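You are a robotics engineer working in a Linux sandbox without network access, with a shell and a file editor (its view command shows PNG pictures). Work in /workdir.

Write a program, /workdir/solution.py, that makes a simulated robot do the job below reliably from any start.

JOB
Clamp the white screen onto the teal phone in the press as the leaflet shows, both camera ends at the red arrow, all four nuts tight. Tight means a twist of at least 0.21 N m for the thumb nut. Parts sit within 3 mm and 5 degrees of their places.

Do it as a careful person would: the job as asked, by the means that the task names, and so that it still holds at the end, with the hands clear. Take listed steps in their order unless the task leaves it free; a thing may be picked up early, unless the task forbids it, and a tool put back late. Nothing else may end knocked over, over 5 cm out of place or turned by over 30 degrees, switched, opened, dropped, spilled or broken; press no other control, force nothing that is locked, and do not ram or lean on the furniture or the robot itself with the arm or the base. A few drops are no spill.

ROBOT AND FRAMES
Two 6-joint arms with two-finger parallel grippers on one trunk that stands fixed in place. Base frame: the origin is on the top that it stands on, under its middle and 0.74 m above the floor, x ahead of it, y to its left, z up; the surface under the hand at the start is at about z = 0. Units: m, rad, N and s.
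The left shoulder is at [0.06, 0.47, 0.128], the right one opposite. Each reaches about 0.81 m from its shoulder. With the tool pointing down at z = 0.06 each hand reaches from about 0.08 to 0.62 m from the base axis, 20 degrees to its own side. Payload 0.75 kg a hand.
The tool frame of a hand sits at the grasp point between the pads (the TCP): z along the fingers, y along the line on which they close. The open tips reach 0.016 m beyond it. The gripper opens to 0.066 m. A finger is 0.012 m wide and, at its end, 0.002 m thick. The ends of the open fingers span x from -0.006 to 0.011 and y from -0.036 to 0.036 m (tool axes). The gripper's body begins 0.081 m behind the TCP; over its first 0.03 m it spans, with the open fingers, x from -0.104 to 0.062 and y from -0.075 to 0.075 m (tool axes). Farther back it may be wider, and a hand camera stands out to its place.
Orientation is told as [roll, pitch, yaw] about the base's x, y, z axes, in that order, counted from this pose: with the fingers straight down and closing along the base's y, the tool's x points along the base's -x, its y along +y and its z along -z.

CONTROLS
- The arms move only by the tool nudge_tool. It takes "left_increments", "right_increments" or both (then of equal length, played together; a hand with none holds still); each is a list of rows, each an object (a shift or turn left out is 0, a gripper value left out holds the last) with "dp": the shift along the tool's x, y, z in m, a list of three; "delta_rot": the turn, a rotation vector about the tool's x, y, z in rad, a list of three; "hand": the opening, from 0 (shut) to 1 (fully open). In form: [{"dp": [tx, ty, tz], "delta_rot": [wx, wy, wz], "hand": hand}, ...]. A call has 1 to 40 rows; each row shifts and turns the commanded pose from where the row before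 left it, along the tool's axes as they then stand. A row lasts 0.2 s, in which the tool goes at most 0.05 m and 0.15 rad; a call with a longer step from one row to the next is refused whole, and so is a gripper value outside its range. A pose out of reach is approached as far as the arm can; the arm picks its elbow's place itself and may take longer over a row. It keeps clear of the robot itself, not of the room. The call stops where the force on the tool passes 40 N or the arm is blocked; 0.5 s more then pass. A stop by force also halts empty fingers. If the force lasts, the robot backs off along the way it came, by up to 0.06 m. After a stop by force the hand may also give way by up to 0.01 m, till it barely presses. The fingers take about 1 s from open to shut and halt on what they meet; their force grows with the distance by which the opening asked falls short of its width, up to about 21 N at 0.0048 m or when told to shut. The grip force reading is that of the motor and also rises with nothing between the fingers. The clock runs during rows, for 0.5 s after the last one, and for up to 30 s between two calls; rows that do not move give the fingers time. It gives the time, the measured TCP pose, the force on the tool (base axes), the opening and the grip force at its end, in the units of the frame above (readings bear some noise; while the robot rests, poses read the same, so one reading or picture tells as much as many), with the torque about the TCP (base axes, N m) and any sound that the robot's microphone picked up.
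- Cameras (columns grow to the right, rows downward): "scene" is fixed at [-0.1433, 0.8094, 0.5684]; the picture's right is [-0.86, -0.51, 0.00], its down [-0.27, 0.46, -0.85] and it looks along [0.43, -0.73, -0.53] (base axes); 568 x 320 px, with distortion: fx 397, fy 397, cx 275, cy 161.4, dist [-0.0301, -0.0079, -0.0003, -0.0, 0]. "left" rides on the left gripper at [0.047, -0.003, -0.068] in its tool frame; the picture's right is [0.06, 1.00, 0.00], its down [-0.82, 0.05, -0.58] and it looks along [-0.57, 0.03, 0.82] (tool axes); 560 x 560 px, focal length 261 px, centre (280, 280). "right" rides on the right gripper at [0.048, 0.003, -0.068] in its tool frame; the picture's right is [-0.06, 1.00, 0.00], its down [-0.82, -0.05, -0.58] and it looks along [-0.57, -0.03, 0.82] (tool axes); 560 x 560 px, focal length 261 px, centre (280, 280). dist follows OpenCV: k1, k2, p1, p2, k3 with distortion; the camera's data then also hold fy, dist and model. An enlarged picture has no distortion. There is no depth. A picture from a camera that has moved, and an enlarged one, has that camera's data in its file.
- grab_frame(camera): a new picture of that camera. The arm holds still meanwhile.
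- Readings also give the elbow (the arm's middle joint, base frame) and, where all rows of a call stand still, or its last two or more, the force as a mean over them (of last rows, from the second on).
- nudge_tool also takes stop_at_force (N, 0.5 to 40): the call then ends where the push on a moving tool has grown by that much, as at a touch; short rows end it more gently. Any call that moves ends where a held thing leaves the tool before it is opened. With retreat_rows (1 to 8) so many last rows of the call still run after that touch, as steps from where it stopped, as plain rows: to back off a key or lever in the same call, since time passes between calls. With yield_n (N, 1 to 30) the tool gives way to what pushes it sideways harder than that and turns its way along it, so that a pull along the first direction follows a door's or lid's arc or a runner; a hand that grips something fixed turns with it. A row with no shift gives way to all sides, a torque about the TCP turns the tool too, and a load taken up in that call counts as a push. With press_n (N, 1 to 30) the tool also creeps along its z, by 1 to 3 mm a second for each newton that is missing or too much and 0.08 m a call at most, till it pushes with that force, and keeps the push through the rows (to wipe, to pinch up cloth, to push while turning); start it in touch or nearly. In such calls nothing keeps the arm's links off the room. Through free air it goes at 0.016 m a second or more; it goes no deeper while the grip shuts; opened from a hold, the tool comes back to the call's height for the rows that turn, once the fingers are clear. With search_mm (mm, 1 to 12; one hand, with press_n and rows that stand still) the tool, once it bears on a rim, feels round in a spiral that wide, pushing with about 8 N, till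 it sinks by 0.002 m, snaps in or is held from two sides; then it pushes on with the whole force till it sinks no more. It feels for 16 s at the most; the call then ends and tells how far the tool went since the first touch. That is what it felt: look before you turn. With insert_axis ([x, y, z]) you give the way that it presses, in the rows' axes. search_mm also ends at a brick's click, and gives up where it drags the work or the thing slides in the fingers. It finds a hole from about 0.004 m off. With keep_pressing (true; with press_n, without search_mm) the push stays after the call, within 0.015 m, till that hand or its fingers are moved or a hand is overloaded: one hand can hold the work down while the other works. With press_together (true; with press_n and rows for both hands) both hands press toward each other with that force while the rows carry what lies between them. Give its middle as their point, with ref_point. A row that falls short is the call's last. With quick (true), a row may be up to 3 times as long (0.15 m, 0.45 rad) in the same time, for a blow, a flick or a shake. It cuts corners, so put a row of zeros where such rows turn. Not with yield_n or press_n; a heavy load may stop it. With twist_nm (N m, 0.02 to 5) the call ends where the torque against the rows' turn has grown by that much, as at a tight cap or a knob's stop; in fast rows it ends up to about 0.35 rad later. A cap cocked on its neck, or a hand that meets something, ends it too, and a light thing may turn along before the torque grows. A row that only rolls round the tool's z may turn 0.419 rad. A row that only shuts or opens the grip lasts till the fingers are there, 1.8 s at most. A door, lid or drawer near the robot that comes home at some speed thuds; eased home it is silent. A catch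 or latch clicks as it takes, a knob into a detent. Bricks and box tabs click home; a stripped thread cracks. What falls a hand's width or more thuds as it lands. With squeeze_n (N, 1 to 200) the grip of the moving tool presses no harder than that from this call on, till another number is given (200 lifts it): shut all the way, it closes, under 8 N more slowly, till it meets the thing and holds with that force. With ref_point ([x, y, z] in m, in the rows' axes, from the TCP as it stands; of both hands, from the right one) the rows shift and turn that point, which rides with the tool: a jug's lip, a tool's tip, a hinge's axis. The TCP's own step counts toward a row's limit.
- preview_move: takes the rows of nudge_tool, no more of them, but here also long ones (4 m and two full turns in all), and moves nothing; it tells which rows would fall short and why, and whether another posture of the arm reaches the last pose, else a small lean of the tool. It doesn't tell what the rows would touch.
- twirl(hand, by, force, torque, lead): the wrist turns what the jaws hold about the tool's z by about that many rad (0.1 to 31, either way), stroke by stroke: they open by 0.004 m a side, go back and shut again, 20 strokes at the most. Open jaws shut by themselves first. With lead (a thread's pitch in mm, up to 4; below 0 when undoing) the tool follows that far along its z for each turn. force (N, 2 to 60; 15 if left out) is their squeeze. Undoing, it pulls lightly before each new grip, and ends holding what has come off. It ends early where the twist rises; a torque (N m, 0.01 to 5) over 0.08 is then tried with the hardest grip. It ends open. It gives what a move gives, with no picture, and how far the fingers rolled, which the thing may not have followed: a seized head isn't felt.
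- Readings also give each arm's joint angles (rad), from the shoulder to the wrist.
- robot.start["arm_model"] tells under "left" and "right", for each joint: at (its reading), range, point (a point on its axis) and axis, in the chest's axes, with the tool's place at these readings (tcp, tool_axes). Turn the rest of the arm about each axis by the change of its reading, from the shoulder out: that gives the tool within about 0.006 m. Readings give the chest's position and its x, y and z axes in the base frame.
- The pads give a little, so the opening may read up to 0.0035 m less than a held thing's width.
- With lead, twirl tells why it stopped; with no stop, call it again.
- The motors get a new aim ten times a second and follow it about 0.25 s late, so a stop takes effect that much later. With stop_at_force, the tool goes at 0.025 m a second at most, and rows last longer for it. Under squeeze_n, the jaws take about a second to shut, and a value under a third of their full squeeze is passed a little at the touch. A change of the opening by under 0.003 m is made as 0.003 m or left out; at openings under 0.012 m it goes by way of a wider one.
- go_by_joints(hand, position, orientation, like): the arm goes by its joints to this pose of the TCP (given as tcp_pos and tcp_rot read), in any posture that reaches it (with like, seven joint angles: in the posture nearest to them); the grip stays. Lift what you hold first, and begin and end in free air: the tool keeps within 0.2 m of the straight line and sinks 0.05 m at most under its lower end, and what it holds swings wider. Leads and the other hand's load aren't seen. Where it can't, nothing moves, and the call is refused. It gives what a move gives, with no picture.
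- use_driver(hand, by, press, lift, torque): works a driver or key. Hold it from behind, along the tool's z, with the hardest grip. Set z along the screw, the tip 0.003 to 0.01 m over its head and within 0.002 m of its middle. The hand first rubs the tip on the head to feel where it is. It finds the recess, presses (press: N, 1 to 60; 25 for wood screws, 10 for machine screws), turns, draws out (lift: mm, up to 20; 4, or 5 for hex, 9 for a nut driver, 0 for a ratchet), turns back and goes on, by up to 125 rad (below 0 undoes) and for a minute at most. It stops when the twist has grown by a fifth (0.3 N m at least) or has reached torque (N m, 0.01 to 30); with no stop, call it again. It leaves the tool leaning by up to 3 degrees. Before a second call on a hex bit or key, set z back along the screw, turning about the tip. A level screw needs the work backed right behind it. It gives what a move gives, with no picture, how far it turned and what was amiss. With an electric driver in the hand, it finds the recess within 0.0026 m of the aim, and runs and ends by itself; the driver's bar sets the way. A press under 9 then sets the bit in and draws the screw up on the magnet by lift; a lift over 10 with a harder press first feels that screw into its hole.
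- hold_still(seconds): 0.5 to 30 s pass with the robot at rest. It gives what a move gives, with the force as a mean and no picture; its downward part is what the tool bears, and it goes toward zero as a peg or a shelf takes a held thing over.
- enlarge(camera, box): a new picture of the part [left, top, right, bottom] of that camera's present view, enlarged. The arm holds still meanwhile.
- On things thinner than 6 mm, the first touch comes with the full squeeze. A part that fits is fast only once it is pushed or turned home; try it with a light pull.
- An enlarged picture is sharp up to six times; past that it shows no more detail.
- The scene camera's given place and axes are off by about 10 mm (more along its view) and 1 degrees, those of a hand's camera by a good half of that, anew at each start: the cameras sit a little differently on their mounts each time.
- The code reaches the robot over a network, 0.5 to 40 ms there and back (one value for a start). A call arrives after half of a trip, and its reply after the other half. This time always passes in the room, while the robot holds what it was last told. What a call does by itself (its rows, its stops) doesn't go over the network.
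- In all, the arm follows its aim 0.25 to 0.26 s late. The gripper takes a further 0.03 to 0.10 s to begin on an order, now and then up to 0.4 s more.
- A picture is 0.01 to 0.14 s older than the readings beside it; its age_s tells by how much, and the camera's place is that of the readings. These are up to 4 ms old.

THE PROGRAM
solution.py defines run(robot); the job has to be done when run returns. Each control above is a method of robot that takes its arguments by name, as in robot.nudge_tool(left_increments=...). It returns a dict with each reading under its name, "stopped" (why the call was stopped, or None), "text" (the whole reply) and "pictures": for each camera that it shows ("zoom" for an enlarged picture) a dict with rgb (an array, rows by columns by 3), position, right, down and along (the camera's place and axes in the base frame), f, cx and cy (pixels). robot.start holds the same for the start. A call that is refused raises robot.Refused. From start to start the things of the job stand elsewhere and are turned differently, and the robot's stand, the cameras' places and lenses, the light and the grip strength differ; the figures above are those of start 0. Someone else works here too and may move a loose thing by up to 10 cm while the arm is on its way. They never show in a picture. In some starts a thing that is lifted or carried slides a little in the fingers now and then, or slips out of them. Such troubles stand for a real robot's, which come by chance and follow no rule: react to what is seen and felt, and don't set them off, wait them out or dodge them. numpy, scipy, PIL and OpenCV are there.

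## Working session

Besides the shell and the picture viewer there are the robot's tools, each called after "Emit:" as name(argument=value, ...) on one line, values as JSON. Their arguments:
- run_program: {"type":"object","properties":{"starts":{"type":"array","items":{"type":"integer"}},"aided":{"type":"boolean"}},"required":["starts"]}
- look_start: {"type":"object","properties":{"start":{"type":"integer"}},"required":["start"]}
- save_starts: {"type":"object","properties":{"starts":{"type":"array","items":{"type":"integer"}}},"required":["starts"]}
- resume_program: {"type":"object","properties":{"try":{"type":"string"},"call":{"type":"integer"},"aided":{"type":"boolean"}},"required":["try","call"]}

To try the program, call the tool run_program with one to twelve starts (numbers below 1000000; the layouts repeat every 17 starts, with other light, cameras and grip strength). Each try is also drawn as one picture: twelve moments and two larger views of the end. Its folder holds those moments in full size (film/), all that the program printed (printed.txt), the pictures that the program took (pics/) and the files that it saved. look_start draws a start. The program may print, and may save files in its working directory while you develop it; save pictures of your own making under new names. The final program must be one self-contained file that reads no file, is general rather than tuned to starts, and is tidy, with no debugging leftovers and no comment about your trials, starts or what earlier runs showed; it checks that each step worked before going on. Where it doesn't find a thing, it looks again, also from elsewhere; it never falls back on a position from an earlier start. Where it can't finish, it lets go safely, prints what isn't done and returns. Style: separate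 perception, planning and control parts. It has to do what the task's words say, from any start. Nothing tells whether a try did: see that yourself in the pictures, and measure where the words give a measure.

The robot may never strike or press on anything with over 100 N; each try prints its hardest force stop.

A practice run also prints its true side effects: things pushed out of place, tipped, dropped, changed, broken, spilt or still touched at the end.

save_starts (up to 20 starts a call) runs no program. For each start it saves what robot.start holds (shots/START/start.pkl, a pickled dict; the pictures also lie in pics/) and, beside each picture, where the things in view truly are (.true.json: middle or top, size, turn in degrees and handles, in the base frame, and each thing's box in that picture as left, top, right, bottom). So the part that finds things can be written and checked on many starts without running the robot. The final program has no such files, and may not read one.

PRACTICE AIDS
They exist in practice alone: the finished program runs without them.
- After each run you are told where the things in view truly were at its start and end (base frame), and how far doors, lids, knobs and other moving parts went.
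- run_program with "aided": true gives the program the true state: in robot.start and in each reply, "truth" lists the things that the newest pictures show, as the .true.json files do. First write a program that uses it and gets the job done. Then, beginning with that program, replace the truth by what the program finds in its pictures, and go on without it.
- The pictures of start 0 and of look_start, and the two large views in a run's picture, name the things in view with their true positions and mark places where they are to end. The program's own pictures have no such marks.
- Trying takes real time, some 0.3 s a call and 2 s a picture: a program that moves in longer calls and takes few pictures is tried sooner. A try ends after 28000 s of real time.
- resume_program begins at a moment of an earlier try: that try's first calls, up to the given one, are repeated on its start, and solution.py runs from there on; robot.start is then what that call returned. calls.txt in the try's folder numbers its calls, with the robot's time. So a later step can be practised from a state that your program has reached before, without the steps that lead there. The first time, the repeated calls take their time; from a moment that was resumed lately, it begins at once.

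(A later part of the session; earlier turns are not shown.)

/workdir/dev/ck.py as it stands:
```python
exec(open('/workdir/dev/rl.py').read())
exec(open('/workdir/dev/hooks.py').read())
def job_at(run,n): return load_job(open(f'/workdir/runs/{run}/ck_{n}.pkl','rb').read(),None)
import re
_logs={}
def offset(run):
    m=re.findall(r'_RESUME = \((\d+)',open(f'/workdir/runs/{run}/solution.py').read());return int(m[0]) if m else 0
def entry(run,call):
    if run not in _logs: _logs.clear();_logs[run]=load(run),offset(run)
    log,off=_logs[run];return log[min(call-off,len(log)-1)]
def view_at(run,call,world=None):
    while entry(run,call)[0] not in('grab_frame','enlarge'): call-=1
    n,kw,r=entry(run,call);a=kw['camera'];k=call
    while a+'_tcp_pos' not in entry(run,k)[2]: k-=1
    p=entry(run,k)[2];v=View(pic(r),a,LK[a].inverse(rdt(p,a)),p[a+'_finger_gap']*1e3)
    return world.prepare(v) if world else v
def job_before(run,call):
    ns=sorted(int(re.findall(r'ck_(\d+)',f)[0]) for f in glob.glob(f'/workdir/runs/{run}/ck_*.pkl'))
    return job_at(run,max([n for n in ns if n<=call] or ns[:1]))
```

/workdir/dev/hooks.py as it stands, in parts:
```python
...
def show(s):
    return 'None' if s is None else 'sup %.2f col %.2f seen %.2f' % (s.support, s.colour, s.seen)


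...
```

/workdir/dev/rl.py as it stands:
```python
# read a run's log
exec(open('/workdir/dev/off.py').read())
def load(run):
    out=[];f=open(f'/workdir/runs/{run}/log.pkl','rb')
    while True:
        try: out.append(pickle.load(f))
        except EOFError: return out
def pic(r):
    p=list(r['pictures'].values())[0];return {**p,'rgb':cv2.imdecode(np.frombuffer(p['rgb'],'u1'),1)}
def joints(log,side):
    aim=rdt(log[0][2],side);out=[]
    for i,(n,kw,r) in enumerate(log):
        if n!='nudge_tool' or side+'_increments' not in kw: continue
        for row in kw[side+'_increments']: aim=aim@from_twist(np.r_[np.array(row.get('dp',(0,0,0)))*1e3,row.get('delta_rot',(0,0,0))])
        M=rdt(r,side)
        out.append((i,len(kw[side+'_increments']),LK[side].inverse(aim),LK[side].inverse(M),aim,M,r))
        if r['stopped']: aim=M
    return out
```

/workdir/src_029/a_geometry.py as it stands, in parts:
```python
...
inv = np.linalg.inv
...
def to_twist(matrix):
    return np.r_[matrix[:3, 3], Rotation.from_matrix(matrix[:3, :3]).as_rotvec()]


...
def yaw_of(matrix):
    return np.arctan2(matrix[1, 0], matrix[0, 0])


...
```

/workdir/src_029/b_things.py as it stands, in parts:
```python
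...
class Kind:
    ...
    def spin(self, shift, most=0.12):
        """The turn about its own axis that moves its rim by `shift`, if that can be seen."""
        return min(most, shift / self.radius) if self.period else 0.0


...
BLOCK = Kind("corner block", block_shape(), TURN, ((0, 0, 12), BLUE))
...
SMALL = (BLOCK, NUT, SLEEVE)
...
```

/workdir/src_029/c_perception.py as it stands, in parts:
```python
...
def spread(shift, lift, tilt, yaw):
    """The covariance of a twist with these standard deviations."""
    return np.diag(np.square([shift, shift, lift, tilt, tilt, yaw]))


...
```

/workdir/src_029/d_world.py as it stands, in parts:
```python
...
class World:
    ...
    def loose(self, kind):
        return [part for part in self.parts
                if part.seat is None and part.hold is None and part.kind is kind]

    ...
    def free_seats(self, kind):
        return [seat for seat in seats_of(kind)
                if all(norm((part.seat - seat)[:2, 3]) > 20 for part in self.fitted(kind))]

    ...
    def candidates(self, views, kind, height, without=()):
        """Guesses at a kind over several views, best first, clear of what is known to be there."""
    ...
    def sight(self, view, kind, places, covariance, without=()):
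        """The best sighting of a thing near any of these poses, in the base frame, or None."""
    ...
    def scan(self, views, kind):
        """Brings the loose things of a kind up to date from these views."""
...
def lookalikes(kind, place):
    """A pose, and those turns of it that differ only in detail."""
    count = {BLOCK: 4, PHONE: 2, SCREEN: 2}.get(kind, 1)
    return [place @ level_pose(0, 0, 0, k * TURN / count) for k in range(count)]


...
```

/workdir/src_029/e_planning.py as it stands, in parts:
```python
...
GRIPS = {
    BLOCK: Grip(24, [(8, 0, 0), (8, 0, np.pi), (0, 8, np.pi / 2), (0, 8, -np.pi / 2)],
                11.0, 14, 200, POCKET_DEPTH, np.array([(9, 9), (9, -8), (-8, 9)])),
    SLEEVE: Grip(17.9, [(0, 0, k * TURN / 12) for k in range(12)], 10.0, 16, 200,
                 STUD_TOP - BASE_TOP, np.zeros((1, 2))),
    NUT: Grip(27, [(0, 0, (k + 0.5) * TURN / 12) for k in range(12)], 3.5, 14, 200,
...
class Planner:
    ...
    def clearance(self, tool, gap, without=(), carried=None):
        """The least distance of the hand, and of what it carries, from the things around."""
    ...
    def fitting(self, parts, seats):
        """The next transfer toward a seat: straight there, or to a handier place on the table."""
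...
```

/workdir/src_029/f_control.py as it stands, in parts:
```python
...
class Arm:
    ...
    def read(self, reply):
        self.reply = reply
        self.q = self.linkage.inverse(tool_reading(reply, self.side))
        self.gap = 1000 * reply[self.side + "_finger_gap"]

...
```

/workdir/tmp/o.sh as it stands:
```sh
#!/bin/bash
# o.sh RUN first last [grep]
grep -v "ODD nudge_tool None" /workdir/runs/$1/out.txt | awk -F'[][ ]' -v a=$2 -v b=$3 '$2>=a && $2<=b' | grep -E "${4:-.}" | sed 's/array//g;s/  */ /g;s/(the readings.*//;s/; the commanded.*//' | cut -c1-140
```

View /workdir/tmp/a.png

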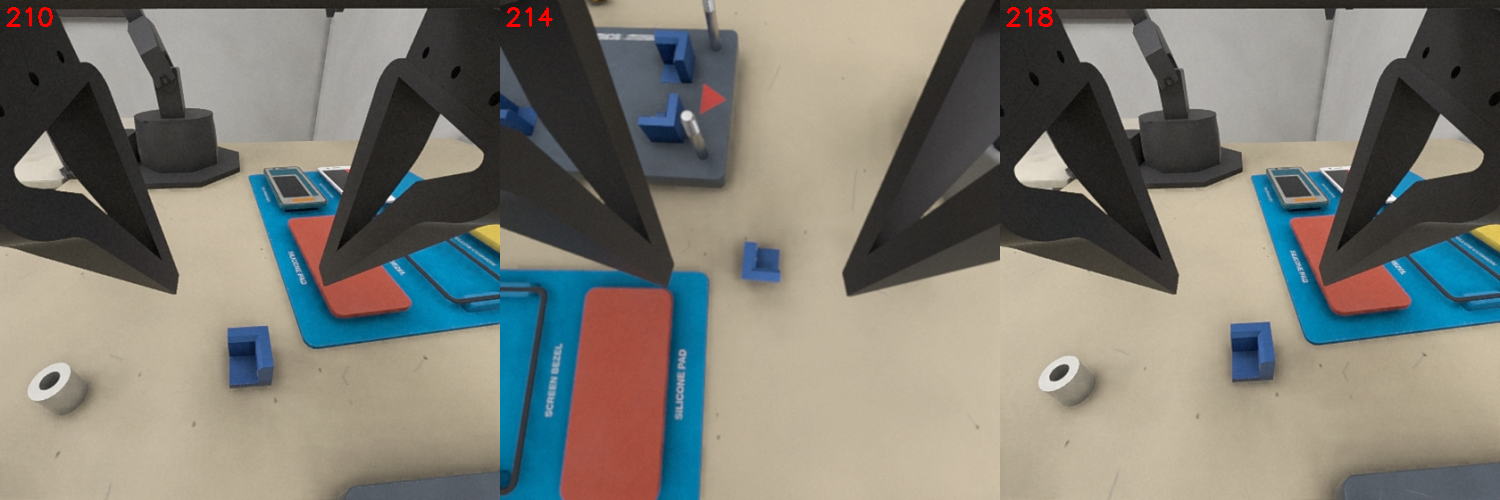

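```bash
cd /workdir && cat > tmp/t1.py <<'E'
exec(open('/workdir/dev/ck.py').read())
run='029_start7'
job=job_at(run,206);w=job.world
print([(p.kind.name,p.place[:3,3].round(0)) for p in w.parts if p.seat is None])
plan=job.planner.fitting(w.loose(BLOCK),w.free_seats(BLOCK))
part=plan.part;planned=part.place
v=view_at(run,210,w)
for k in SMALL: w.scan([v],k)
print([(p.kind.name,p.place[:3,3].round(0)) for p in w.parts if p.seat is None])
print(part in w.parts,to_twist(inv(planned)@part.place), yaw_of(planned),yaw_of(part.place))
g=GRIPS[BLOCK]
print(job.planner.clearance(part.place@plan.grasp,g.width+g.spare,[part]))
E
python tmp/t1.py
```

```text
[('pressure plate', array([ 527., -299.,    0.])), ('silicone pad', array([245., 185.,  11.])), ('phone', array([234., 336.,  11.])), ('bezel', array([333., 191.,  11.])), ('screen', array([323., 341.,  11.])), ('cushion', array([418., 196.,  11.])), ('corner block', array([161., 100.,   0.])), ('thumb nut', array([ 331., -144.,    0.])), ('thumb nut', array([ 315., -272.,    0.])), ('thumb nut', array([ 288., -207.,    0.])), ('thumb nut', array([ 336., -434.,    0.])), ('sleeve', array([ 142., -200.,    0.])), ('sleeve', array([  -8., -323.,    0.])), ('sleeve', array([ 223., -327.,    0.])), ('sleeve', array([60., 91.,  0.]))]
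[('pressure plate', array([ 527., -299.,    0.])), ('silicone pad', array([245., 185.,  11.])), ('phone', array([234., 336.,  11.])), ('bezel', array([333., 191.,  11.])), ('screen', array([323., 341.,  11.])), ('cushion', array([418., 196.,  11.])), ('corner block', array([161., 100.,   0.])), ('thumb nut', array([ 331., -144.,    0.])), ('thumb nut', array([ 315., -272.,    0.])), ('thumb nut', array([ 288., -207.,    0.])), ('thumb nut', array([ 336., -434.,    0.])), ('sleeve', array([ 142., -200.,    0.])), ('sleeve', array([  -8., -323.,    0.])), ('sleeve', array([ 223., -327.,    0.])), ('sleeve', array([60., 90.,  0.]))]
True [-0.57  0.73  0.    0.    0.    1.6 ] -0.002689791380349664 1.6010837506481541
25.046076585142913
```

```bash
cd /workdir && cat src/c_perception.py
```

```text
# ======================================================================================
# Perception
# ======================================================================================

def log_colours(rgb):
    """Redness, blueness and brightness, which a camera's cast and gain only shift."""
    logs = np.log(cv2.GaussianBlur(rgb.astype(np.float32), (0, 0), 0.7) + 8)
    return np.dstack([logs[..., 0] - logs[..., 1], logs[..., 2] - logs[..., 1], logs[..., 1]])


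def label_colours(relative):
    """Names each pixel's colour, given relative to that of the table."""
    red, blue, bright = np.moveaxis(relative, -1, 0)
    rules = ((RED, (red > 0.5) & (blue > -0.4)),
             (YELLOW, (blue < -0.3) | ((blue < -0.15) & (bright > 0.25))),
             (BLUE, (blue > 0.52) & (blue > 0.25 - 0.4 * red)),
             (SLATE, (abs(red + 0.2) < 0.11) & (abs(blue - 0.3) < 0.085) & (abs(bright + 0.65) < 0.5)),
             (BLACK, (bright < -0.8) & (red > -0.85)),
             (CYAN, red < -1.45),
             (TEAL, (red < -0.6) & (blue < 0.45)),
             (TABLE, (abs(red) < 0.07) & (abs(blue + 0.02) < 0.075) & (bright > -0.8)),
             (LIGHT, (abs(red + 0.05) < 0.1) & (abs(blue - 0.14) < 0.1) & (bright > -0.75)))
    return np.select([rule for _, rule in rules], [label for label, _ in rules], OTHER).astype("u1")


class View:
    """One picture of a hand camera, with the joint angles and finger gap it was taken at."""

    def __init__(self, picture, side, q, gap):
        self.rgb, self.side, self.q, self.gap = picture["rgb"], side, q, gap
        self.focal = picture["f"]
        self.centre = np.array([picture["cx"], picture["cy"]]) - 0.5
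        self.size = np.array(self.rgb.shape[1::-1])
        self.image = self.labels = self.blocked = None
        self.levels = []

    def prepare(self, table_colour, mount=None):
        """Works out colours and edges; given the camera's mount, the fingers are blanked."""
        relative = log_colours(self.rgb) - table_colour
        self.labels = label_colours(relative)
        fingers = np.zeros(self.labels.shape, np.uint8)
        if mount is not None:
            for side in (1, -1):
                corners = transform(inv(mount), finger_corners(self.gap, side))
                corners[:, 2] = corners[:, 2].clip(8)
                cv2.fillConvexPoly(fingers, cv2.convexHull(self.project(corners).astype("i4")), 1)
            reach = 2 * int(self.focal / 60) + 1
            fingers = cv2.dilate(fingers, np.ones((reach, reach))) & (relative[..., 2] < -0.8)
            fingers &= self.labels == BLACK
            fingers = cv2.dilate(cv2.morphologyEx(fingers, cv2.MORPH_OPEN, np.ones((3, 3))),
                                 np.ones((7, 7)))
        self.blocked = fingers > 0
        self.labels[self.blocked] = HIDDEN
        self.image = cv2.GaussianBlur(16 * np.sqrt(self.rgb.astype(np.float32) + 4), (0, 0), 0.7)
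        gx, gy = (cv2.Sobel(self.image, -1, *order, scale=1 / 8) for order in ((1, 0), (0, 1)))
        gain = ~self.blocked / ((gx * gx + gy * gy).sum(2) + 20)
        layers = [(gx * gx - gy * gy).sum(2) * gain, (2 * gx * gy).sum(2) * gain]
        layers += [np.where(self.blocked, 0.35, self.labels == label) for label in range(HIDDEN)]
        stack = np.dstack(layers).astype(np.float32)
        self.levels = []
        for _ in range(6):
            level = cv2.copyMakeBorder(cv2.GaussianBlur(stack, (0, 0), 0.8), 1, 1, 1, 1,
                                       cv2.BORDER_CONSTANT)
            level[[0, -1], :, 2:] = level[:, [0, -1], 2:] = 0.3
            self.levels.append(level.astype(np.float16))
            stack = cv2.pyrDown(stack)
            stack[..., :2] *= 1.7
        return self

    def project(self, points):
        return points[..., :2] / np.maximum(points[..., 2:], 1) * self.focal + self.centre

    def rays(self, pixels):
        return np.c_[(pixels - self.centre) / self.focal, np.ones(len(pixels))]

    def shows(self, points):
        """Which points, in the camera's frame, lie in the picture and clear of the fingers."""
        pixels = self.project(points)
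        inside = (points[:, 2] > 10) & ((pixels > 3) & (pixels < self.size - 4)).all(1)
        x, y = pixels[inside].round().astype(int).T
        inside[inside] = ~self.blocked[y, x]
        return inside

    def look_up(self, level, poses, points, layers):
        """Each layer's values where the points land under each of many poses."""
        stack, values = self.levels[level], []
        for some in np.array_split(poses, 1 + len(poses) // 3000):
            pixels = self.project(points @ some[:, :3, :3].transpose(0, 2, 1) + some[:, None, :3, 3])
            x, y = ((pixels[..., k] / 2 ** level + 1.5).clip(0, stack.shape[1 - k] - 1).astype(int)
                    for k in (0, 1))
            values.append([stack[y, x, layer] for layer in layers])
        return np.concatenate(values, axis=1, dtype=np.float32)

    def normals(self, place, edges):
        """The pixels of edge points and the unit normals of the edges there."""
        points = transform(place, edges[:, :3])
        pixels = self.project(points)
        along = self.project(points + 0.1 * edges[:, 3:] @ place[:3, :3].T) - pixels
        along /= norm(along, axis=1, keepdims=True) + 1e-9
        return pixels, np.c_[-along[:, 1], along[:, 0]]

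    def nearest_edges(self, pixels, normals, reach):
        """How far along each normal the likeliest edge lies, and whether there is one."""
        steps = np.arange(-reach - 2, reach + 3)
        along = np.c_[normals[:, 1], -normals[:, 0]]
        profile = 0
        for offset in (-1.5, -0.5, 0.5, 1.5):
            spots = ((pixels + offset * along)[:, None] + steps[:, None] * normals[:, None])
            profile += cv2.remap(self.image, spots.astype(np.float32), None, cv2.INTER_LINEAR,
                                 borderMode=cv2.BORDER_REPLICATE)
        slope = norm(profile[:, 2:] - profile[:, :-2], axis=2) / 14
        before, middle, after = slope[:, :-2], slope[:, 1:-1], slope[:, 2:]
        weight = ((middle >= before) & (middle > after) & (middle > 1.6)) * np.sqrt(
            middle.clip(0, 12)) * np.exp(-(steps[2:-2] / (0.8 * reach + 0.5)) ** 2)
        best = np.arange(len(pixels)), weight.argmax(1)
        bend = np.minimum(before[best] - 2 * middle[best] + after[best], -1e-6)
        offsets = best[1] - reach + (0.5 * (before[best] - after[best]) / bend).clip(-1, 1)
        return offsets, weight[best] > 0


@dataclass
class Sighting:
    """A thing's pose in a camera's frame, and how well the picture bears it out."""
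    place: np.ndarray
    information: np.ndarray
    support: float
    colour: float
    seen: float
    merit: float

    def good(self, seen=0.2, support=0.5):
        return self.support > support and self.colour > 0.55 and self.seen >= seen


class Matcher:
    """Finds a shape in a view near an expected pose: first by sampling, then by its edges.

    `screens` lists the shapes that may hide it, each with its pose in the camera's frame.
    """

    def __init__(self, view, shape, screens=()):
        self.view, self.shape = view, shape
        self.screens = [(screen, inv(place)) for screen, place in screens]
        self.random = np.random.default_rng(0)

    def visible(self, place):
        """The edge points and patches in sight, and their share of those facing the camera."""
        eye = inv(place)[:3, 3]
        edges = self.shape.edges_from(eye)
        points = np.r_[edges[:, :3], self.shape.patches]
        facing = ~self.shape.hides(eye, points, -0.1)
        points = transform(place, points)
        shown = facing & self.view.shows(points)
        nearer = points * (1 - 2.5 / norm(points, axis=1, keepdims=True))
        for screen, into in self.screens:
            shown[shown] = ~screen.hides(into[:3, 3], transform(into, nearer[shown]), 1.0)
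        count = len(edges)
        return edges[shown[:count]], shown[count:], shown[:count].sum() / facing[:count].sum()

    def jacobian(self, place, points, normals):
        """How far points move along the normals, in pixels, with a twist of the shape."""
        seen = transform(place, points)
        slope = np.c_[normals, -(normals * seen[:, :2]).sum(1) / seen[:, 2]]
        slope = slope * self.view.focal / seen[:, 2:] @ place[:3, :3]
        return np.c_[slope, np.cross(points, slope)]

    def sample(self, place, root, edges, patches):
        """Anneals a crowd of poses over ever sharper maps; returns a few distinct leaders."""
        view = self.view
        edges = edges[::1 + len(edges) // 130]
        pixels, normals = view.normals(place, edges)
        motion = self.jacobian(place, edges[:, :3], normals) @ root
        _, strength, axes = np.linalg.svd(motion / np.sqrt(len(edges)), full_matrices=False)
        strength = np.maximum(strength, 1e-6)
        root = root @ axes.T
        double = np.c_[normals[:, 0] ** 2 - normals[:, 1] ** 2, 2 * normals.prod(1)]
        coarsest = np.log2(max(1.0, min(strength[0] / 2, norm(np.ptp(pixels, axis=0)) / 24)))
        first = min(int(round(coarsest)), len(view.levels) - 1)
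        crowd = np.r_[np.zeros((1, 6)), 1.2 * self.random.standard_normal((2500, 6))]
        for level in (first, *range(first, -1, -1)):
            twists = crowd @ root.T
            poses = np.tile(np.eye(4), (len(crowd), 1, 1))
            poses[:, :3, :3] = Rotation.from_rotvec(twists[:, 3:]).as_matrix()
            poses[:, :3, 3] = twists[:, :3]
            poses = place @ poses
            cosine, sine = view.look_up(level, poses, edges[:, :3], (0, 1))
            score = (cosine * double[:, 0] + sine * double[:, 1]).mean(1)
            if patches.any():
                score += 0.5 * view.look_up(level, poses, self.shape.patches[patches],
                                            [2 + self.shape.colours[patches]])[0].mean(1)
            order = np.argsort(0.004 * (crowd ** 2).sum(1) - score)
            leaders = []
            while len(order) and len(leaders) < 30:
                leaders.append(order[0])
                apart = norm((crowd[order] - crowd[order[0]]) * strength, axis=1)
                order = order[apart > 0.8 * 2 ** level]
            spread = np.minimum(0.6 * 2 ** level / strength, 0.6)
            best = poses[leaders]
            crowd = np.repeat(crowd[leaders], 40, axis=0)
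            jitter = spread * self.random.standard_normal(crowd.shape)
            jitter[::40] = 0
            crowd += jitter
        return best[[k for k in (0, 1, 4, 12) if k < len(best)]]

    def refine(self, place, expected, prior):
        """Pulls the shape's edges onto the picture's, with `prior` holding it to `expected`."""
        view = self.view
        for reach in (4, 3, 2, 2):
            if reach != 3:
                edges, patches, seen = self.visible(place)
            if len(edges) < 12:
                return None
            points = edges[:, :3]
            pixels, normals = view.normals(place, edges)
            offsets, found = view.nearest_edges(pixels, normals, reach)
            targets = pixels + offsets[:, None] * normals
            for _ in range(3):
                misses = ((targets - view.project(transform(place, points))) * normals).sum(1)
                weights = found / (1 + (misses / (0.4 + 0.15 * reach)) ** 2) ** 2
                weights *= 16 * min(1.0, 30 / len(edges))
                jacobian = self.jacobian(place, points, normals)
                information = jacobian.T @ (jacobian * weights[:, None])
                strayed = to_twist(inv(expected) @ place)
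                place = place @ from_twist(np.linalg.solve(
                    information + prior, jacobian.T @ (weights * misses) - prior @ strayed))
        support = np.mean(found & (abs(misses) < 0.7 + view.focal / 2500))
        colour = 1.0
        if patches.sum() > 3:
            x, y = view.project(transform(place, self.shape.patches[patches])).round().T
            shown = view.labels[y.clip(0, view.size[1] - 1).astype(int),
                                x.clip(0, view.size[0] - 1).astype(int)]
            colour = np.mean(shown == self.shape.colours[patches])
        merit = (support + 0.5 * colour) * seen ** 0.15 - 0.004 * strayed @ prior @ strayed
        return Sighting(place, information, support, colour, seen, merit)

    def locate(self, expected, covariance):
        """The best sighting, given the covariance of the twist from the expected pose."""
        edges, patches, _ = self.visible(expected)
        if len(edges) < 12:
            return None
        covariance = covariance + 1e-9 * np.eye(6)
        starts = self.sample(expected, np.linalg.cholesky(covariance), edges, patches)
        return best_of(self.refine(start, expected, inv(covariance)) for start in starts)


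def best_of(sightings):
    return max((s for s in sightings if s is not None), key=lambda s: s.merit, default=None)


def spread(shift, lift, tilt, yaw):
    """The covariance of a twist with these standard deviations."""
    return np.diag(np.square([shift, shift, lift, tilt, tilt, yaw]))


def adjoint(matrix):
    """Carries twists from the frame that `matrix` places into the frame it is placed in."""
    rotation = matrix[:3, :3]
    return np.block([[rotation, np.cross(matrix[:3, 3], rotation.T).T],
                     [np.zeros((3, 3)), rotation]])


def on_plane(camera, rays, height):
    """Where a camera's rays meet a level plane; those that miss it land far away."""
    ways = rays @ camera[:3, :3].T
    return camera[:3, 3] + ways * (height - camera[2, 3]) / np.minimum(ways[:, 2:], -1e-3)


def in_workspace(points):
    return (abs(points[..., 0] - 300) < 420) & (abs(points[..., 1]) < 660)


def table_colour_of(views, cameras):
    """The table's colour as one camera renders it."""
    samples = []
    for view, camera in zip(views, cameras):
        pixels = grid(range(4, view.size[0], 8), range(4, view.size[1], 8))
        ground = on_plane(camera, view.rays(pixels), 0)
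        x, y = pixels[(abs(ground[:, 0] - 250) < 230) & (abs(ground[:, 1]) < 500)].astype(int).T
        colours = log_colours(view.rgb)[y, x]
        samples.append(colours[(colours[:, 2] > np.log(80)) & (abs(colours[:, 0] - 0.05) < 0.2)
                               & (abs(colours[:, 1] + 0.2) < 0.22)])
    return np.median(np.vstack(samples), axis=0)


def guesses(view, camera, kind, height, allowed):
    """Level poses at which a view's colours suggest a thing of this kind, with their scores.

    `allowed` tells for an array of points whether the thing's anchor may be there.
    """
    (anchor, colour), shape = kind.anchor, kind.shape
    step, reach = np.clip(kind.radius / 18, 2.0, 8), 480 if kind in SMALL else 620
    spots = on_plane(camera, view.rays(np.argwhere(view.labels == colour)[:, ::-1]),
                     height + anchor[2])
    spots = spots[in_workspace(spots) & (norm(spots - camera[:3, 3], axis=1) < reach)]
    spots = np.unique((spots / step).round(), axis=0) * step
    spots = spots[allowed(spots), :2]
    if not len(spots):
        return []
    count = int(np.clip(kind.period * kind.radius / 6, 1, 90))
    turns = np.array([level_pose(0, 0, height, kind.period * k / count) for k in range(count)])
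    poses = np.repeat(turns[None], len(spots), axis=0)
    poses[..., :2, 3] = spots[:, None] - turns[:, :2, :3] @ anchor
    poses = poses.reshape(-1, 4, 4)
    upper = ~shape.hides(np.array([0, 0, 1e4]), shape.patches, -0.1)
    level = 0 if kind in SMALL else 1
    scores = view.look_up(level, inv(camera) @ poses, shape.patches[upper],
                          [2 + shape.colours[upper]])[0].mean(1)
    poses, scores = poses[scores > 0.15], scores[scores > 0.15]
    table, mat = view.look_up(level, inv(camera) @ poses, kind.surroundings, (2 + TABLE, 2 + CYAN))
    scores = np.sqrt(scores) * (0.25 + 0.75 * (table + mat).mean(1))
    order = np.argsort(-scores)
    order = order[scores[order] > (0.6 if kind in SMALL else 0.3)]
    found = []
    while len(order) and len(found) < 6:
        found.append((scores[order[0]], poses[order[0]]))
        order = order[norm(poses[order, :2, 3] - poses[order[0], :2, 3], axis=1)
                      > min(kind.radius + 6, 40)]
    return found


class Calibration:
    """A Kalman filter over where the hands and cameras truly are, and over the press's place.

    Each arm has offsets on its joints, a give under its own weight, a twist of its stand and a
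    twist of its camera's mount.
    """

    ARM_SPREAD = np.r_[0.03, 0.02, 0.02, 0.06, 0.06, 0.06, 0.002, 0.003, 0.015, 0.015,
                       5, 5, 4, 0.008, 0.008, 0.01, 4.5, 4.5, 6.5, 0.012, 0.012, 0.012]
    JITTER = spread(0.3, 0.3, 0.0016, 0.0012)

    def __init__(self, linkages, mounts):
        self.linkages, self.mounts = linkages, mounts
        size = len(self.ARM_SPREAD)
        self.slots = {side: slice(3 + k * size, 3 + (k + 1) * size) for k, side in enumerate(mounts)}
        self.state = np.zeros(3 + 2 * size)
        self.covariance = np.diag(np.r_[0, 0, 0, self.ARM_SPREAD, self.ARM_SPREAD] ** 2)

    def _errors(self, side, q, state):
        values = (self.state if state is None else state)[self.slots[side]]
        linkage = self.linkages[side]
        offsets = values[:6] + np.r_[0, values[6:10] * linkage.gravity_torques(q), 0]
        return offsets, pose(linkage.shoulder) @ from_twist(values[10:16]) @ pose(-linkage.shoulder)

    def tool(self, side, q, state=None):
        offsets, stand = self._errors(side, q, state)
        return stand @ self.linkages[side].forward(q + offsets)

    def joints(self, side, tool):
        """The joint readings at which the tool truly has this pose, or None."""
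        _, stand = self._errors(side, np.zeros(6), None)
        q = self.linkages[side].inverse(inv(stand) @ tool)
        return None if q is None else q - self._errors(side, q, None)[0]

    def shoulder(self, side):
        return self.linkages[side].shoulder + self.state[self.slots[side]][10:13]

    def mount(self, side, state=None):
        values = (self.state if state is None else state)[self.slots[side]]
        return self.mounts[side] @ from_twist(values[16:])

    def camera(self, view, state=None):
        return self.tool(view.side, view.q, state) @ self.mount(view.side, state)

    def press(self, state=None):
        x, y, yaw = (self.state if state is None else state)[:3]
        return level_pose(x, y, 0, yaw)

    def loosen_press(self, shift, yaw, place=None):
        """Allows for the press having moved, to about `place` if that is given."""
        if place is not None:
            self.state[:3] = (*place[:2, 3], yaw_of(place))
        self.covariance[:3, :3] += np.diag(np.square([shift, shift, yaw]))

    def _linearise(self, predict, state):
        expected = predict(state)
        steps = 1e-5 * np.eye(len(state))
        back = inv(expected)
        return expected, np.array([to_twist(back @ predict(state + s)) for s in steps]).T / 1e-5

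    def expect(self, side, predict):
        """A predicted pose in the camera's frame, its covariance, and the part due to jitter."""
        expected, jacobian = self._linearise(predict, self.state)
        carry = adjoint(inv(self.mount(side) @ expected))
        jitter = carry @ self.JITTER @ carry.T
        return expected, jacobian @ self.covariance @ jacobian.T + jitter, jitter

    def learn(self, predict, sighting, jitter):
        noise = inv(sighting.information + 1e-4 * np.eye(6)) + jitter
        state = self.state
        for _ in range(3):
            expected, jacobian = self._linearise(predict, state)
            surprise = to_twist(inv(expected) @ sighting.place) + jacobian @ (state - self.state)
            gain = self.covariance @ jacobian.T @ inv(jacobian @ self.covariance @ jacobian.T + noise)
            state = self.state + gain @ surprise
        keep = np.eye(len(state)) - gain @ jacobian
        self.state = state
        self.covariance = keep @ self.covariance @ keep.T + gain @ noise @ gain.T
```

```bash
cd /workdir && cat > tmp/t1.py <<'E'
exec(open('/workdir/dev/ck.py').read())
run='029_start7'
job=job_at(run,206);w=job.world
part=w.loose(BLOCK)[0]
ims=[]
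for c in (210,214,218):
    v=view_at(run,c,w)
    cands=w.candidates([v],BLOCK,0,[part])
    print(c,[(p[:3,3].round(1),round(yaw_of(p),2)) for p,_ in cands])
    for base,cov in ((cands[0][0],spread(3,2,0.012,BLOCK.spin(6,0.25))),(part.place,spread(2,1.5,0.012,BLOCK.spin(2)))):
      for pl in lookalikes(BLOCK,base):
        s=w.sight(v,BLOCK,[pl],cov,[part])
        print('   ',round(yaw_of(pl),2),show(s),s and (round(s.merit,2),s.place[:3,3].round(1),round(yaw_of(s.place),2)))
E
python tmp/t1.py; grep -n "def draw" -A14 dev/rl.py; cat src/b_things.py | sed -n 150,401p
```

```text
210 [(array([156., 104.,   0.]), np.float64(-0.74))]
    -0.74 sup 0.43 col 0.74 seen 1.00 (np.float64(0.73), array([160.2, 109.4,  -0.9]), np.float64(-1.49))
    0.83 sup 0.51 col 0.89 seen 1.00 (np.float64(0.89), array([160.5, 100.4,  -0.5]), np.float64(1.6))
    2.4 None None
    -2.31 sup 0.52 col 0.84 seen 1.00 (np.float64(0.87), array([161.6, 103.7,  -4.8]), np.float64(-1.59))
    -0.0 sup 0.91 col 0.84 seen 1.00 (np.float64(1.33), array([160.9, 100.2,  -0.2]), np.float64(-0.01))
    1.57 sup 0.51 col 0.89 seen 1.00 (np.float64(0.95), array([160.6, 100.4,  -0.6]), np.float64(1.6))
    3.14 sup 0.44 col 0.84 seen 1.00 (np.float64(0.83), array([161.1, 102.6,  -2.8]), np.float64(-3.11))
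    -1.57 sup 0.55 col 0.84 seen 1.00 (np.float64(0.91), array([161.4, 103.4,  -4.2]), np.float64(-1.59))
214 [(array([160.,  98.,   0.]), np.float64(0.0))]
    0.0 sup 0.86 col 0.73 seen 1.00 (np.float64(1.2), array([160.5,  98.5,  -1.9]), np.float64(0.0))
    1.57 sup 0.49 col 0.68 seen 1.00 (np.float64(0.8), array([160.4,  98.4,  -0.6]), np.float64(1.56))
    3.14 sup 0.52 col 0.68 seen 1.00 (np.float64(0.83), array([161.9,  98.4,  -1.4]), np.float64(3.13))
    -1.57 sup 0.58 col 0.68 seen 1.00 (np.float64(0.89), array([160.6,  98.4,  -1.9]), np.float64(-1.57))
    -0.0 sup 0.85 col 0.73 seen 1.00 (np.float64(1.18), array([160.5,  98.5,  -1.7]), np.float64(0.0))
    1.57 sup 0.50 col 0.68 seen 1.00 (np.float64(0.81), array([160.4,  98.4,  -0.5]), np.float64(1.56))
    3.14 sup 0.51 col 0.68 seen 1.00 (np.float64(0.82), array([161.9,  98.4,  -1.1]), np.float64(3.13))
    -1.57 sup 0.58 col 0.68 seen 1.00 (np.float64(0.89), array([160.6,  98.4,  -1.5]), np.float64(-1.57))
218 [(array([156., 104.,   0.]), np.float64(-0.74))]
    -0.74 None None
    0.83 sup 0.53 col 0.89 seen 1.00 (np.float64(0.92), array([160.8, 100.7,  -0.8]), np.float64(1.6))
    2.4 None None
    -2.31 None None
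    -0.0 sup 0.93 col 0.84 seen 1.00 (np.float64(1.35), array([161. , 100.2,  -0.1]), np.float64(-0.01))
    1.57 sup 0.54 col 0.89 seen 1.00 (np.float64(0.98), array([160.8, 100.5,  -0.6]), np.float64(1.6))
    3.14 sup 0.45 col 0.81 seen 1.00 (np.float64(0.85), array([161. , 100.6,  -1. ]), np.float64(-3.14))
    -1.57 sup 0.54 col 0.82 seen 1.00 (np.float64(0.92), array([160.8, 102.6,  -1.4]), np.float64(-1.52))
        shape.line((-half, wall, z), (wall, wall, z), 6)
        shape.line((wall, -half, z), (wall, wall, z), 6)
    shape.line((-half, -half, floor), (wall, -half, floor), 6)
    shape.line((-half, -half, floor), (-half, wall, floor), 6)
    for x, y, z0, z1 in ((half, half, foot, top), (-half, half, foot, top),
                         (half, -half, foot, top), (-half, wall, floor, bevel),
                         (wall, -half, floor, bevel)):
        shape.line((x, y, z0), (x, y, z1), 6, 0.15)
    shape.line((-half, -half, foot), (-half, -half, floor), 2, 0.3)
    shape.loop(rectangle(-half, half, -half, half), foot, 7)
    shape.prism(rectangle(-half, half, -half, half), 0, floor)
    profile = ((half, 0), (half, top), (lip, top), (wall, bevel), (wall, 0))
    shape.solid([(u, side, z) for u, z in profile for side in (-half, half)])
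    shape.solid([(side, u, z) for u, z in profile for side in (-half, half)])
    shape.paint(BLUE, [(9, t) for t in (-9, -3, 3, 9)] + [(t, 9) for t in (-9, -3, 3)], top)
    shape.paint(BLUE, grid((-9, -4, 1), (-9, -4, 1)), floor)
    for z in (4, 12, 20):
        shape.paint(BLUE, [(half, -8), (half, 8), (-8, half), (8, half), (-half, 8),
                           (8, -half)], z)
    return shape


def sleeve_shape():
    shape = Shape()
    for z in (0, SLEEVE_HEIGHT):
        shape.ring(8.95, z, 30)
        shape.ring(4.5, z, 18)
        shape.paint(LIGHT, circle(6.7, 10), z)
        shape.paint(BLACK, circle(0.8, 3), z)
    shape.rod(8.95, (0, 0, 2), (0, 0, SLEEVE_HEIGHT - 2), 9)
    shape.prism(circle(8.95, 30), 0, SLEEVE_HEIGHT)
    return shape


def nut_shape():
    shape = Shape()
    for z in (4.93, NUT_HEIGHT):
        shape.loop(circle(14, 12), z, 4, 0.2)
    shape.ring(4.29, NUT_HEIGHT, 18)
    shape.prism(circle(14, 12), 4.93, NUT_HEIGHT)
    shape.prism(circle(7, 12), 0, 4.93)
    shape.paint(YELLOW, np.r_[circle(11.5, 12), circle(7, 6)], NUT_HEIGHT)
    return shape


def plate_shape():
    shape = Shape()
    top = PLATE_THICKNESS
    shape.border(-100, 100, -60, 60, top - 0.7, 3, (36, 22))
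    for corner in CORNERS:
        shape.ring(4.9, top, 12, STUD * corner)
    shape.prism(rectangle(-100, 100, -60, 60), 0, top - 0.7)
    shape.solid([(*point, z) for z, inset in ((top, 1), (13, 0), (36.6, 0), (39, 1), (40, 3.3))
                 for point in rounded_rectangle(28 - inset, 10 - inset, 6 - inset)])
    for (sx, sy), z in zip(CORNERS, (13.2, 13.2, 36.6, 36.6)):
        shape.rod(6, (22 * sx, 4 * sy, 16), (22 * sx, 4 * sy, 34), 4)
        shape.rod(3.3, (24.7 * sx, -4, z), (24.7 * sx, 4, z), 8)
        shape.rod(3.3, (-21, 6.7 * sx, z), (21, 6.7 * sx, z), 6)
    shape.prism(circle(14, 8), top, top + 4)
    shape.paint(LIGHT, grid(np.linspace(-70, 70, 6), (-54, -34, 34, 54)), top)
    shape.paint(LIGHT, grid((-94, -74, -54, 54, 74, 94), (-22, 0, 22)), top)
    shape.paint(BLACK, grid(np.linspace(-18, 18, 6), (-2, 2)), 40)
    return shape


def closed_press_shape():
    """What is to be seen of the press once its plate is on."""
    shape = Shape()
    top = PLATE_SEAT + PLATE_THICKNESS
    shape.border(-100, 100, -60, 60, top - 0.7, 3, (30, 18))
    shape.border(-102, 102, -64, 64, BASE_TOP, 7, (30, 18))
    shape.prism(rectangle(-100, 100, -60, 60), PLATE_SEAT, top - 0.7)
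    shape.prism(rounded_rectangle(102, 64, 7), 0, BASE_TOP)
    for corner in CORNERS:
        shape.ring(3.0, STUD_TOP, 10, STUD * corner)
        shape.rod(STUD_RADIUS, (*STUD * corner, top + 1), (*STUD * corner, STUD_TOP - 2), 4)
    shape.paint(LIGHT, grid(np.linspace(-60, 60, 6), (-54, -34, 34, 54)), top)
    return shape


def flat_shape(thickness, colour=None):
    shape = Shape()
    shape.border(-62, 62, -29, 29, thickness, 7.3, (24, 14))
    shape.border(-62, 62, -29, 29, 0, 7.3, (12, 7))
    shape.prism(rounded_rectangle(62, 29, 7.3), 0, thickness)
    if colour is not None:
        shape.paint(colour, grid(np.linspace(-57, 57, 9), (-25, -9, 9, 25)), thickness)
    return shape


def phone_shape():
    top = 6.5
    shape = flat_shape(top)
    shape.border(-23.5, 44.7, -22.6, 11.5, top, 3, (14, 8))
    shape.line((-52.3, -20, top), (-52.3, 20, top), 8)
    shape.line((-28, 22.7, top), (44, 22.7, top), 12)
    shape.paint(BLACK, grid(np.linspace(-19, 40, 6), (-18, -6, 7)), top)
    shape.paint(TEAL, grid((-44, -37, -30), (-17, -6, 6, 17)), top)
    shape.paint(YELLOW, grid((53,), (-11, -6, 0, 5, 10)), top)
    return shape


def bezel_shape():
    top = 2.0
    shape = Shape(plain=True)
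    for z in (0, top):
        shape.border(-62, 62, -29, 29, z, 7.3, (20, 12))
        shape.border(-59, 59, -26, 26, z, 5, (20, 12))
    for strip in ((-58, 58, 26, 29), (-58, 58, -29, -26), (59, 62, -25, 25),
                  (-62, -59, -25, 25)):
        shape.prism(rectangle(*strip), 0, top)
    shape.paint(BLACK, grid(np.linspace(-52, 52, 10), (-27.5, 27.5)), top)
    shape.paint(BLACK, grid((-60.5, 60.5), np.linspace(-19, 19, 6)), top)
    return shape


def screen_shape():
    top = 3.0
    shape = flat_shape(top)
    shape.border(-48, 52, -26, 26, top, 2, (18, 12))
    shape.paint(BLACK, grid(np.linspace(-26, 46, 4), (-16, 16)), top)
    shape.paint(LIGHT, grid((57,), np.linspace(-20, 20, 7)), top)
    shape.paint(LIGHT, grid((-50.5, -59), (-20, -10, 10, 20)), top)
    shape.paint(RED, grid((-44, -38), (15, 22)), top)
    return shape


def leaflet_shape():
    """An A3 board that leans back, with its origin in the middle of its lower edge."""
    def face(across, up):
        return np.array([up * np.sin(0.475), 210 - across, up * np.cos(0.475)])
    shape = Shape()
    for across in (0, 420):
        shape.line(face(across, 0), face(across, 298), 24, 0.03)
    for up in (0, 298):
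        shape.line(face(0, up), face(420, up), 36, 0.03)
    margin = np.r_[grid(range(10, 420, 25), (10,)), grid((8, 412), range(30, 290, 40))]
    for colour, spots in ((LIGHT, margin), (RED, grid((248, 260, 272), (224, 230))),
                          (YELLOW, grid((246, 258, 270), (143, 150))),
                          (YELLOW, grid((348, 360, 372), (127, 133)))):
        for spot in spots:
            shape.paint(colour, face(*spot)[:2], face(*spot)[2])
    shape.paint(TABLE, grid((-12,), range(-200, 201, 25)), 0)
    shape.solid([face(across, up) + (depth, 0, 0) for across, up in grid((0, 420), (0, 298))
                 for depth in (0, 5)] + [(170, 210, 0), (170, -210, 0)])
    return shape


def stand_shape():
    """The robot's own post and the feet of its arms."""
    shape = Shape()
    shape.prism(circle(55, 12), 0, 700)
    for shoulder in SHOULDERS.values():
        for radius, height in ((108, 22), (78, 100), (62, 170)):
            shape.prism(circle(radius, 12, shoulder[:2]), 0, height)
    return shape


def mat_shape():
    shape = Shape()
    shape.prism(rectangle(-148, 148, -130, 130), 0, 1.5)
    shape.loop(rectangle(-148, 148, -130, 130), 0, 24, 0.02)
    return shape


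FINGER_TIP, PAD_CENTRE = 16.13, 2.3


def finger_corners(gap, side):
    """The corners of one finger's hull in the tool frame, from the tip backward."""
    sections = ((0, -2.54, 7.13, 0, 2.25), (38, -16.3, 14.8, 3.85, 18.7),
                (75, -30, 32, 7.6, 28))
    return np.array([(x, side * (gap / 2 + y), FINGER_TIP - back)
                     for back, x0, x1, y0, y1 in sections for x in (x0, x1) for y in (y0, y1)])


def fingers_shape(gap):
    """The outlines that the two fingers show to their hand's camera."""
    shape = Shape()
    for side in (1, -1):
        mirror, shift = np.array([1, side, 1]), np.array([0, gap / 2, FINGER_TIP])
        back, front, outer = shift + [[-2.54, 0.02, 0], [7.13, 0.08, 0], [7.13, 2.245, 0]]
        for start, end, count in ((back, back + 52 * np.array([-0.363, 0.101, -1]), 20),
                                  (back, front, 8),
                                  (outer, outer + 37 * np.array([0.202, 0.434, -1]), 16)):
            shape.line(start * mirror, end * mirror, count)
        for depth in (2, 6, 10, 14):
            shape.paint(BLACK, [(x, side * (gap / 2 + 0.1 * depth)) for x in (0, 5)],
                        FINGER_TIP - depth)
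    return shape


@dataclass(eq=False)
class Kind:
    """One sort of thing.

    `period` is the turn after which it looks the same (0 for a round thing), `anchor` a point
    on its top with the colour seen there, and `rest` the height of what it lies on at first.
    """
    name: str
    shape: Shape
    period: float = 0.0
    anchor: tuple = None
    rest: float = 0.0

    def __post_init__(self):
        corners = self.shape.corners
        self.radius = norm(corners[:, :2], axis=1).max()
        self.height = corners[:, 2].max()
        self.middle = np.array([0, 0, self.height / 2])
        step = np.clip(self.radius / 8, 5, 12)
        span = np.arange(-self.radius - 12, self.radius + 12, step)
        spots = np.c_[grid(span, span), np.ones(len(span) ** 2)]
        spots = spots[abs(self.shape.distance(spots + self.middle * (self.radius < 30)) - 10) < 4]
        self.surroundings = spots[::1 + len(spots) // 40]
        self.outline = np.r_[corners, self.shape.edges[::2, :3]]

    def spin(self, shift, most=0.12):
        """The turn about its own axis that moves its rim by `shift`, if that can be seen."""
        return min(most, shift / self.radius) if self.period else 0.0


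TURN = 2 * np.pi
STAND = Kind("robot's stand", stand_shape())
LEAFLET = Kind("leaflet", leaflet_shape())
MAT = Kind("mat", mat_shape())
BASE = Kind("press base", base_shape(), TURN, ((0, 0, BASE_TOP), SLATE))
BLOCK = Kind("corner block", block_shape(), TURN, ((0, 0, 12), BLUE))
PAD = Kind("silicone pad", flat_shape(4.0, RED), TURN / 2, ((0, 0, 4), RED), REST_HEIGHT)
PHONE = Kind("phone", phone_shape(), TURN, ((-37, 0, 6.5), TEAL), REST_HEIGHT)
BEZEL = Kind("bezel", bezel_shape(), TURN / 2, ((0, 27.5, 2), BLACK), REST_HEIGHT)
SCREEN = Kind("screen", screen_shape(), TURN, ((-41, 18, 3), RED), REST_HEIGHT)
CUSHION = Kind("cushion", flat_shape(6.0, YELLOW), TURN / 2, ((0, 0, 6), YELLOW), REST_HEIGHT)
SLEEVE = Kind("sleeve", sleeve_shape(), 0.0, ((6.7, 0, SLEEVE_HEIGHT), LIGHT))
PLATE = Kind("pressure plate", plate_shape(), TURN / 2, ((0, 0, 40), BLACK))
NUT = Kind("thumb nut", nut_shape(), TURN / 12, ((9, 0, NUT_HEIGHT), YELLOW))
CLOSED_PRESS, STUD_END = closed_press_shape(), stud_shape()
FLATS = (PAD, PHONE, BEZEL, SCREEN, CUSHION)
SMALL = (BLOCK, NUT, SLEEVE)


def seats_of(kind):
    """Where the things of a kind belong, in the press's frame, whose arrow points along -x."""
    if kind is BLOCK:
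        return [level_pose(*POCKET * corner, BASE_TOP - POCKET_DEPTH, k * TURN / 4)
                for k, corner in enumerate(CORNERS)]
    if kind in FLATS:
        return [level_pose(0, 0, BASE_TOP + sum(flat.height for flat in FLATS[:FLATS.index(kind)]))]
    if kind is PLATE:
        return [level_pose(0, 0, PLATE_SEAT)]
    height = BASE_TOP if kind is SLEEVE else NUT_SEAT
    return [level_pose(*STUD * corner, height) for corner in CORNERS]
```

```bash
cd /workdir && tmp/o.sh 029_start1 275 365; echo; tmp/o.sh 029_start2 195 280; echo; tmp/o.sh 029_start6 185 235
```

```text
[278 416s] RESULT phone sup 0.88 col 1.00 seen 0.86 [-0.05 -0.71 -0.72 -0.94 0.15 -0.22]
[278 416s] checkpoint
[278 416s] PLAN bezel left cost 0.88 tilt 12 seat [292.27 -46.07]
[286 426s] take bezel at [305.52 214.82 9.5 ] err [ 0.3 -0.38 -0.52 -0.04 0.09 0.12]
[290 430s] hold [-0.53 -0.01 -0.51 0.16 -0.39 -0.15] gap 57.4 
[291 434s] arrived [ 1.01 1.14 -6.13 0.93 -0.36 0.15] bend 0.89
[293 434s] hold [-0.36 -0.05 0.24 -0.39 0.24 0.1 ] gap 57.4 
[295 436s] press [ 0.13 -0.04 -0.06 0.02 -0.04 -0. ]
[298 438s] press [ 0.11 -0.12 0.02 -0.06 -0.06 -0.01]
[300 439s] hold [ 0.41 0.03 -0.14 0.17 -0.13 -0.04] gap 57.4 
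[300 439s] ready [ 0.19 0.59 14.58 0.45 0.45 -0.08] [ 1.94 -0.04 11.08]
[301 440s] above [ 0.03 -0.57 11.64 0.22 -0.15 -0.13]
[302 442s] down [ 0.11 -1.59 6.5 -0.24 -0.07 0.17]
[307 446s] RESULT bezel sup 0.88 col 1.00 seen 0.80 [ 0.38 -2.53 4.01 -3.84 -0.75 0.16]
[310 450s] RESULT bezel sup 0.92 col 0.94 seen 0.98 [ 0.91 -3.63 2.76 -2.99 -1.33 0.15]
[310 450s] TROUBLE the bezel is not in its seat
[313 454s] PLAN bezel right cost 0.63 tilt 0 seat [292.4 -46.07]
[323 472s] take bezel at [292.53 -49.28 31.65] err [ 0.42 -1.41 -4.23 -0.38 -0.22 0.15]
[327 476s] hold [-0.04 0.24 -0.02 -0.3 0.13 0.32] gap 57.6 
[328 478s] arrived [-1.03 0.02 -1.66 -0.17 -0.03 -0.06] bend 1.16
[330 478s] hold [-0. -0.05 0.01 -0.1 -0.01 0.02] gap 57.6 
[332 479s] press False
[335 482s] press False
[337 483s] hold [ 0. 0.03 0.03 -0.01 -0.03 -0.04] gap 57.6 
[337 483s] ready [-0.29 -0.28 17.74 -0.04 0.17 0.03] [0.98 0.22 6.84]
[340 487s] above [-0.24 -0.07 11.96 0.02 0.02 0.51]
[341 488s] down [-0.35 -0.57 10.56 0.03 0.01 0.05]
[346 492s] RESULT bezel sup 0.84 col 1.00 seen 0.83 [ 0.07 -0.13 5.66 7.04 2.72 0.05]
[349 496s] RESULT bezel sup 0.81 col 1.00 seen 0.92 [ 0.18 0.27 6.23 5.28 3.56 -0.02]
[350 502s] PUSH [275.34 11.41 42.58] 12.58
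[353 511s] pushed [ 1.12 -0.47 -13.45 0.15 0.09 -0.13]
[357 516s] RESULT bezel sup 0.92 col 1.00 seen 0.89 [-0.01 -0.64 -0.3 -0.25 -0.03 0.04]
[357 516s] checkpoint
[357 516s] PLAN screen left cost 1.01 tilt 12 seat [292.54 -45.72]
[365 528s] take screen at [324.08 365.31 9.27] err [-0.44 -0.56 0.41 -0.08 -0.03 -0.38]

[203 324s] take silicone pad at [220.95 205.48 11.48] err [ 0.16 0.27 -0.33 -0.17 0.23 -0.21]
[207 329s] hold [-2.83 -0.01 1.68 0.07 0.27 0.2 ] gap 57.5 SLID
[208 333s] arrived [-4.08 0.21 -8.37 0.88 0.52 -0.05] bend 0.88
[210 334s] hold [ 3.03 -0.08 5. -0.25 1.32 0.27] gap 57.5 SLID
[212 334s] press [ 0.32 -0.17 -0.07 0.07 -0.11 0.01]
[215 338s] press [ 0.32 -0.26 -0.42 0.02 -0.08 -0.08]
[217 339s] hold [-0.09 0.15 0.02 0.27 0.13 -0.26] gap 57.5 
[217 339s] ready [ 3.46 -0.22 32.49 -0.39 0.14 -0. ] [ 2.33 0.06 18.83]
[223 346s] above [ 0.03 0.79 22.57 0.15 -0.39 -0.53]
[224 348s] down [-0.72 1.22 1.88 -0.2 -0.01 -0.03]
[229 352s] RESULT silicone pad sup 1.00 col 1.00 seen 0.69 [-0.6 0.52 0.74 -0.54 0. -0.11]
[229 352s] checkpoint
[229 352s] PLAN phone left cost 1.47 tilt 18 seat [370.51 -26.89]
[237 364s] take phone at [229.63 354.31 10.07] err [ 0.04 -0.4 1.28 -0.21 -0.03 0.02]
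[241 369s] hold [-1.49 0.36 -1.69 0.15 -0.09 0.26] gap 57.7 SLID
[242 374s] arrived [ -1.12 0.45 -15.06 1.46 0.43 -0.02] bend 0.85
[244 374s] hold [ 1.31 0.01 4.12 -0.46 0.07 -0.14] gap 57.7 SLID
[246 375s] press [-0.01 0.03 -0.03 0.03 -0.13 0.01]
[249 377s] press [-0.13 -0.41 -0.13 -0.07 -0.04 -0.02]
[251 378s] hold [ 0.03 0.02 0.03 0.26 0.11 -0.06] gap 57.7 
[251 378s] ready [-0.13 2.14 19.62 0.91 0.82 -0.03] [ 3.57 0.39 15.78]
[252 379s] above [-0.94 0.06 16.1 0.2 0.17 -0.25]
[253 381s] down [-0.08 -1.3 5.68 -0.01 0.16 -0.37]
[258 386s] RESULT phone sup 0.90 col 1.00 seen 0.81 [ 0.79 -1.26 5.01 -5.88 -1.26 0.02]
[261 390s] RESULT phone sup 0.75 col 1.00 seen 0.95 [-0.07 -0.4 7.4 -1.69 -3.34 0.51]
[262 395s] PUSH [387.86 -68.9 37.66] 9.66
[265 403s] pushed [ 0.48 0.21 -9.58 -0.06 0.03 -0.28]
[269 407s] RESULT phone sup 0.95 col 1.00 seen 0.67 [ 1.19 0.6 -0.96 0.47 -1.64 -0.1 ]
[269 407s] checkpoint
[269 407s] PLAN bezel left cost 1.31 tilt 18 seat [370.61 -26.94]
[278 422s] take bezel at [307.94 197.37 9.91] err [-0.32 -0.21 0.36 0.01 -0.05 0.08]

[192 301s] take silicone pad at [241.09 200.99 10.87] err [-1.16 -0.95 0.28 -0.12 0.19 -0.09]
[196 305s] hold [-2.66 -0. 0.2 -0.47 -0.27 -0. ] gap 57.4 SLID
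[197 309s] arrived [ 0.94 1.38 -7.42 0.99 0.54 0.06] bend 0.84
[199 310s] hold [ 0.58 -0.03 -0.22 0.38 -0.18 -0.11] gap 57.4 
[201 311s] press [-0.27 -0.43 -0.1 -0.01 -0. 0.03]
[204 313s] press [-0.16 -0.16 0.07 -0.06 -0.13 0.05]
[206 314s] hold [ 0.34 0.03 -0.18 0.05 -0.07 0. ] gap 57.4 
[206 314s] ready [-0.55 1.21 22.41 0.55 0.42 -0.34] [ 1.59 -0. 12.19]
[207 315s] above [-0.2 -0.13 21.28 0.03 0.19 0.12]
[208 317s] down [-0.01 -0.69 8.21 -0.03 -0.06 -0.24]
[213 322s] RESULT silicone pad sup 1.00 col 1.00 seen 0.76 [-0.1 -0.93 8.75 -8.38 -0.03 -0.16]
[216 326s] RESULT silicone pad sup 1.00 col 1.00 seen 0.94 [-0.24 -1.87 9.15 -7.7 -1.21 -0.07]
[217 331s] PUSH [380.39 -71.99 36.62] 15.12
[220 340s] pushed [ 0.28 -0.68 -15.41 -0.21 0.23 0.16]
[224 344s] RESULT silicone pad sup 0.98 col 1.00 seen 0.63 [0.57 0.2 0.68 0.26 0.01 0.01]
[224 344s] checkpoint
[224 344s] PLAN phone left cost 2.00 tilt 12 seat [363.09 -28.9 ]
[234 364s] take phone at [214.04 346.85 9.52] err [ 0.55 -0.07 0.06 -0.12 -0.32 0.39]
```

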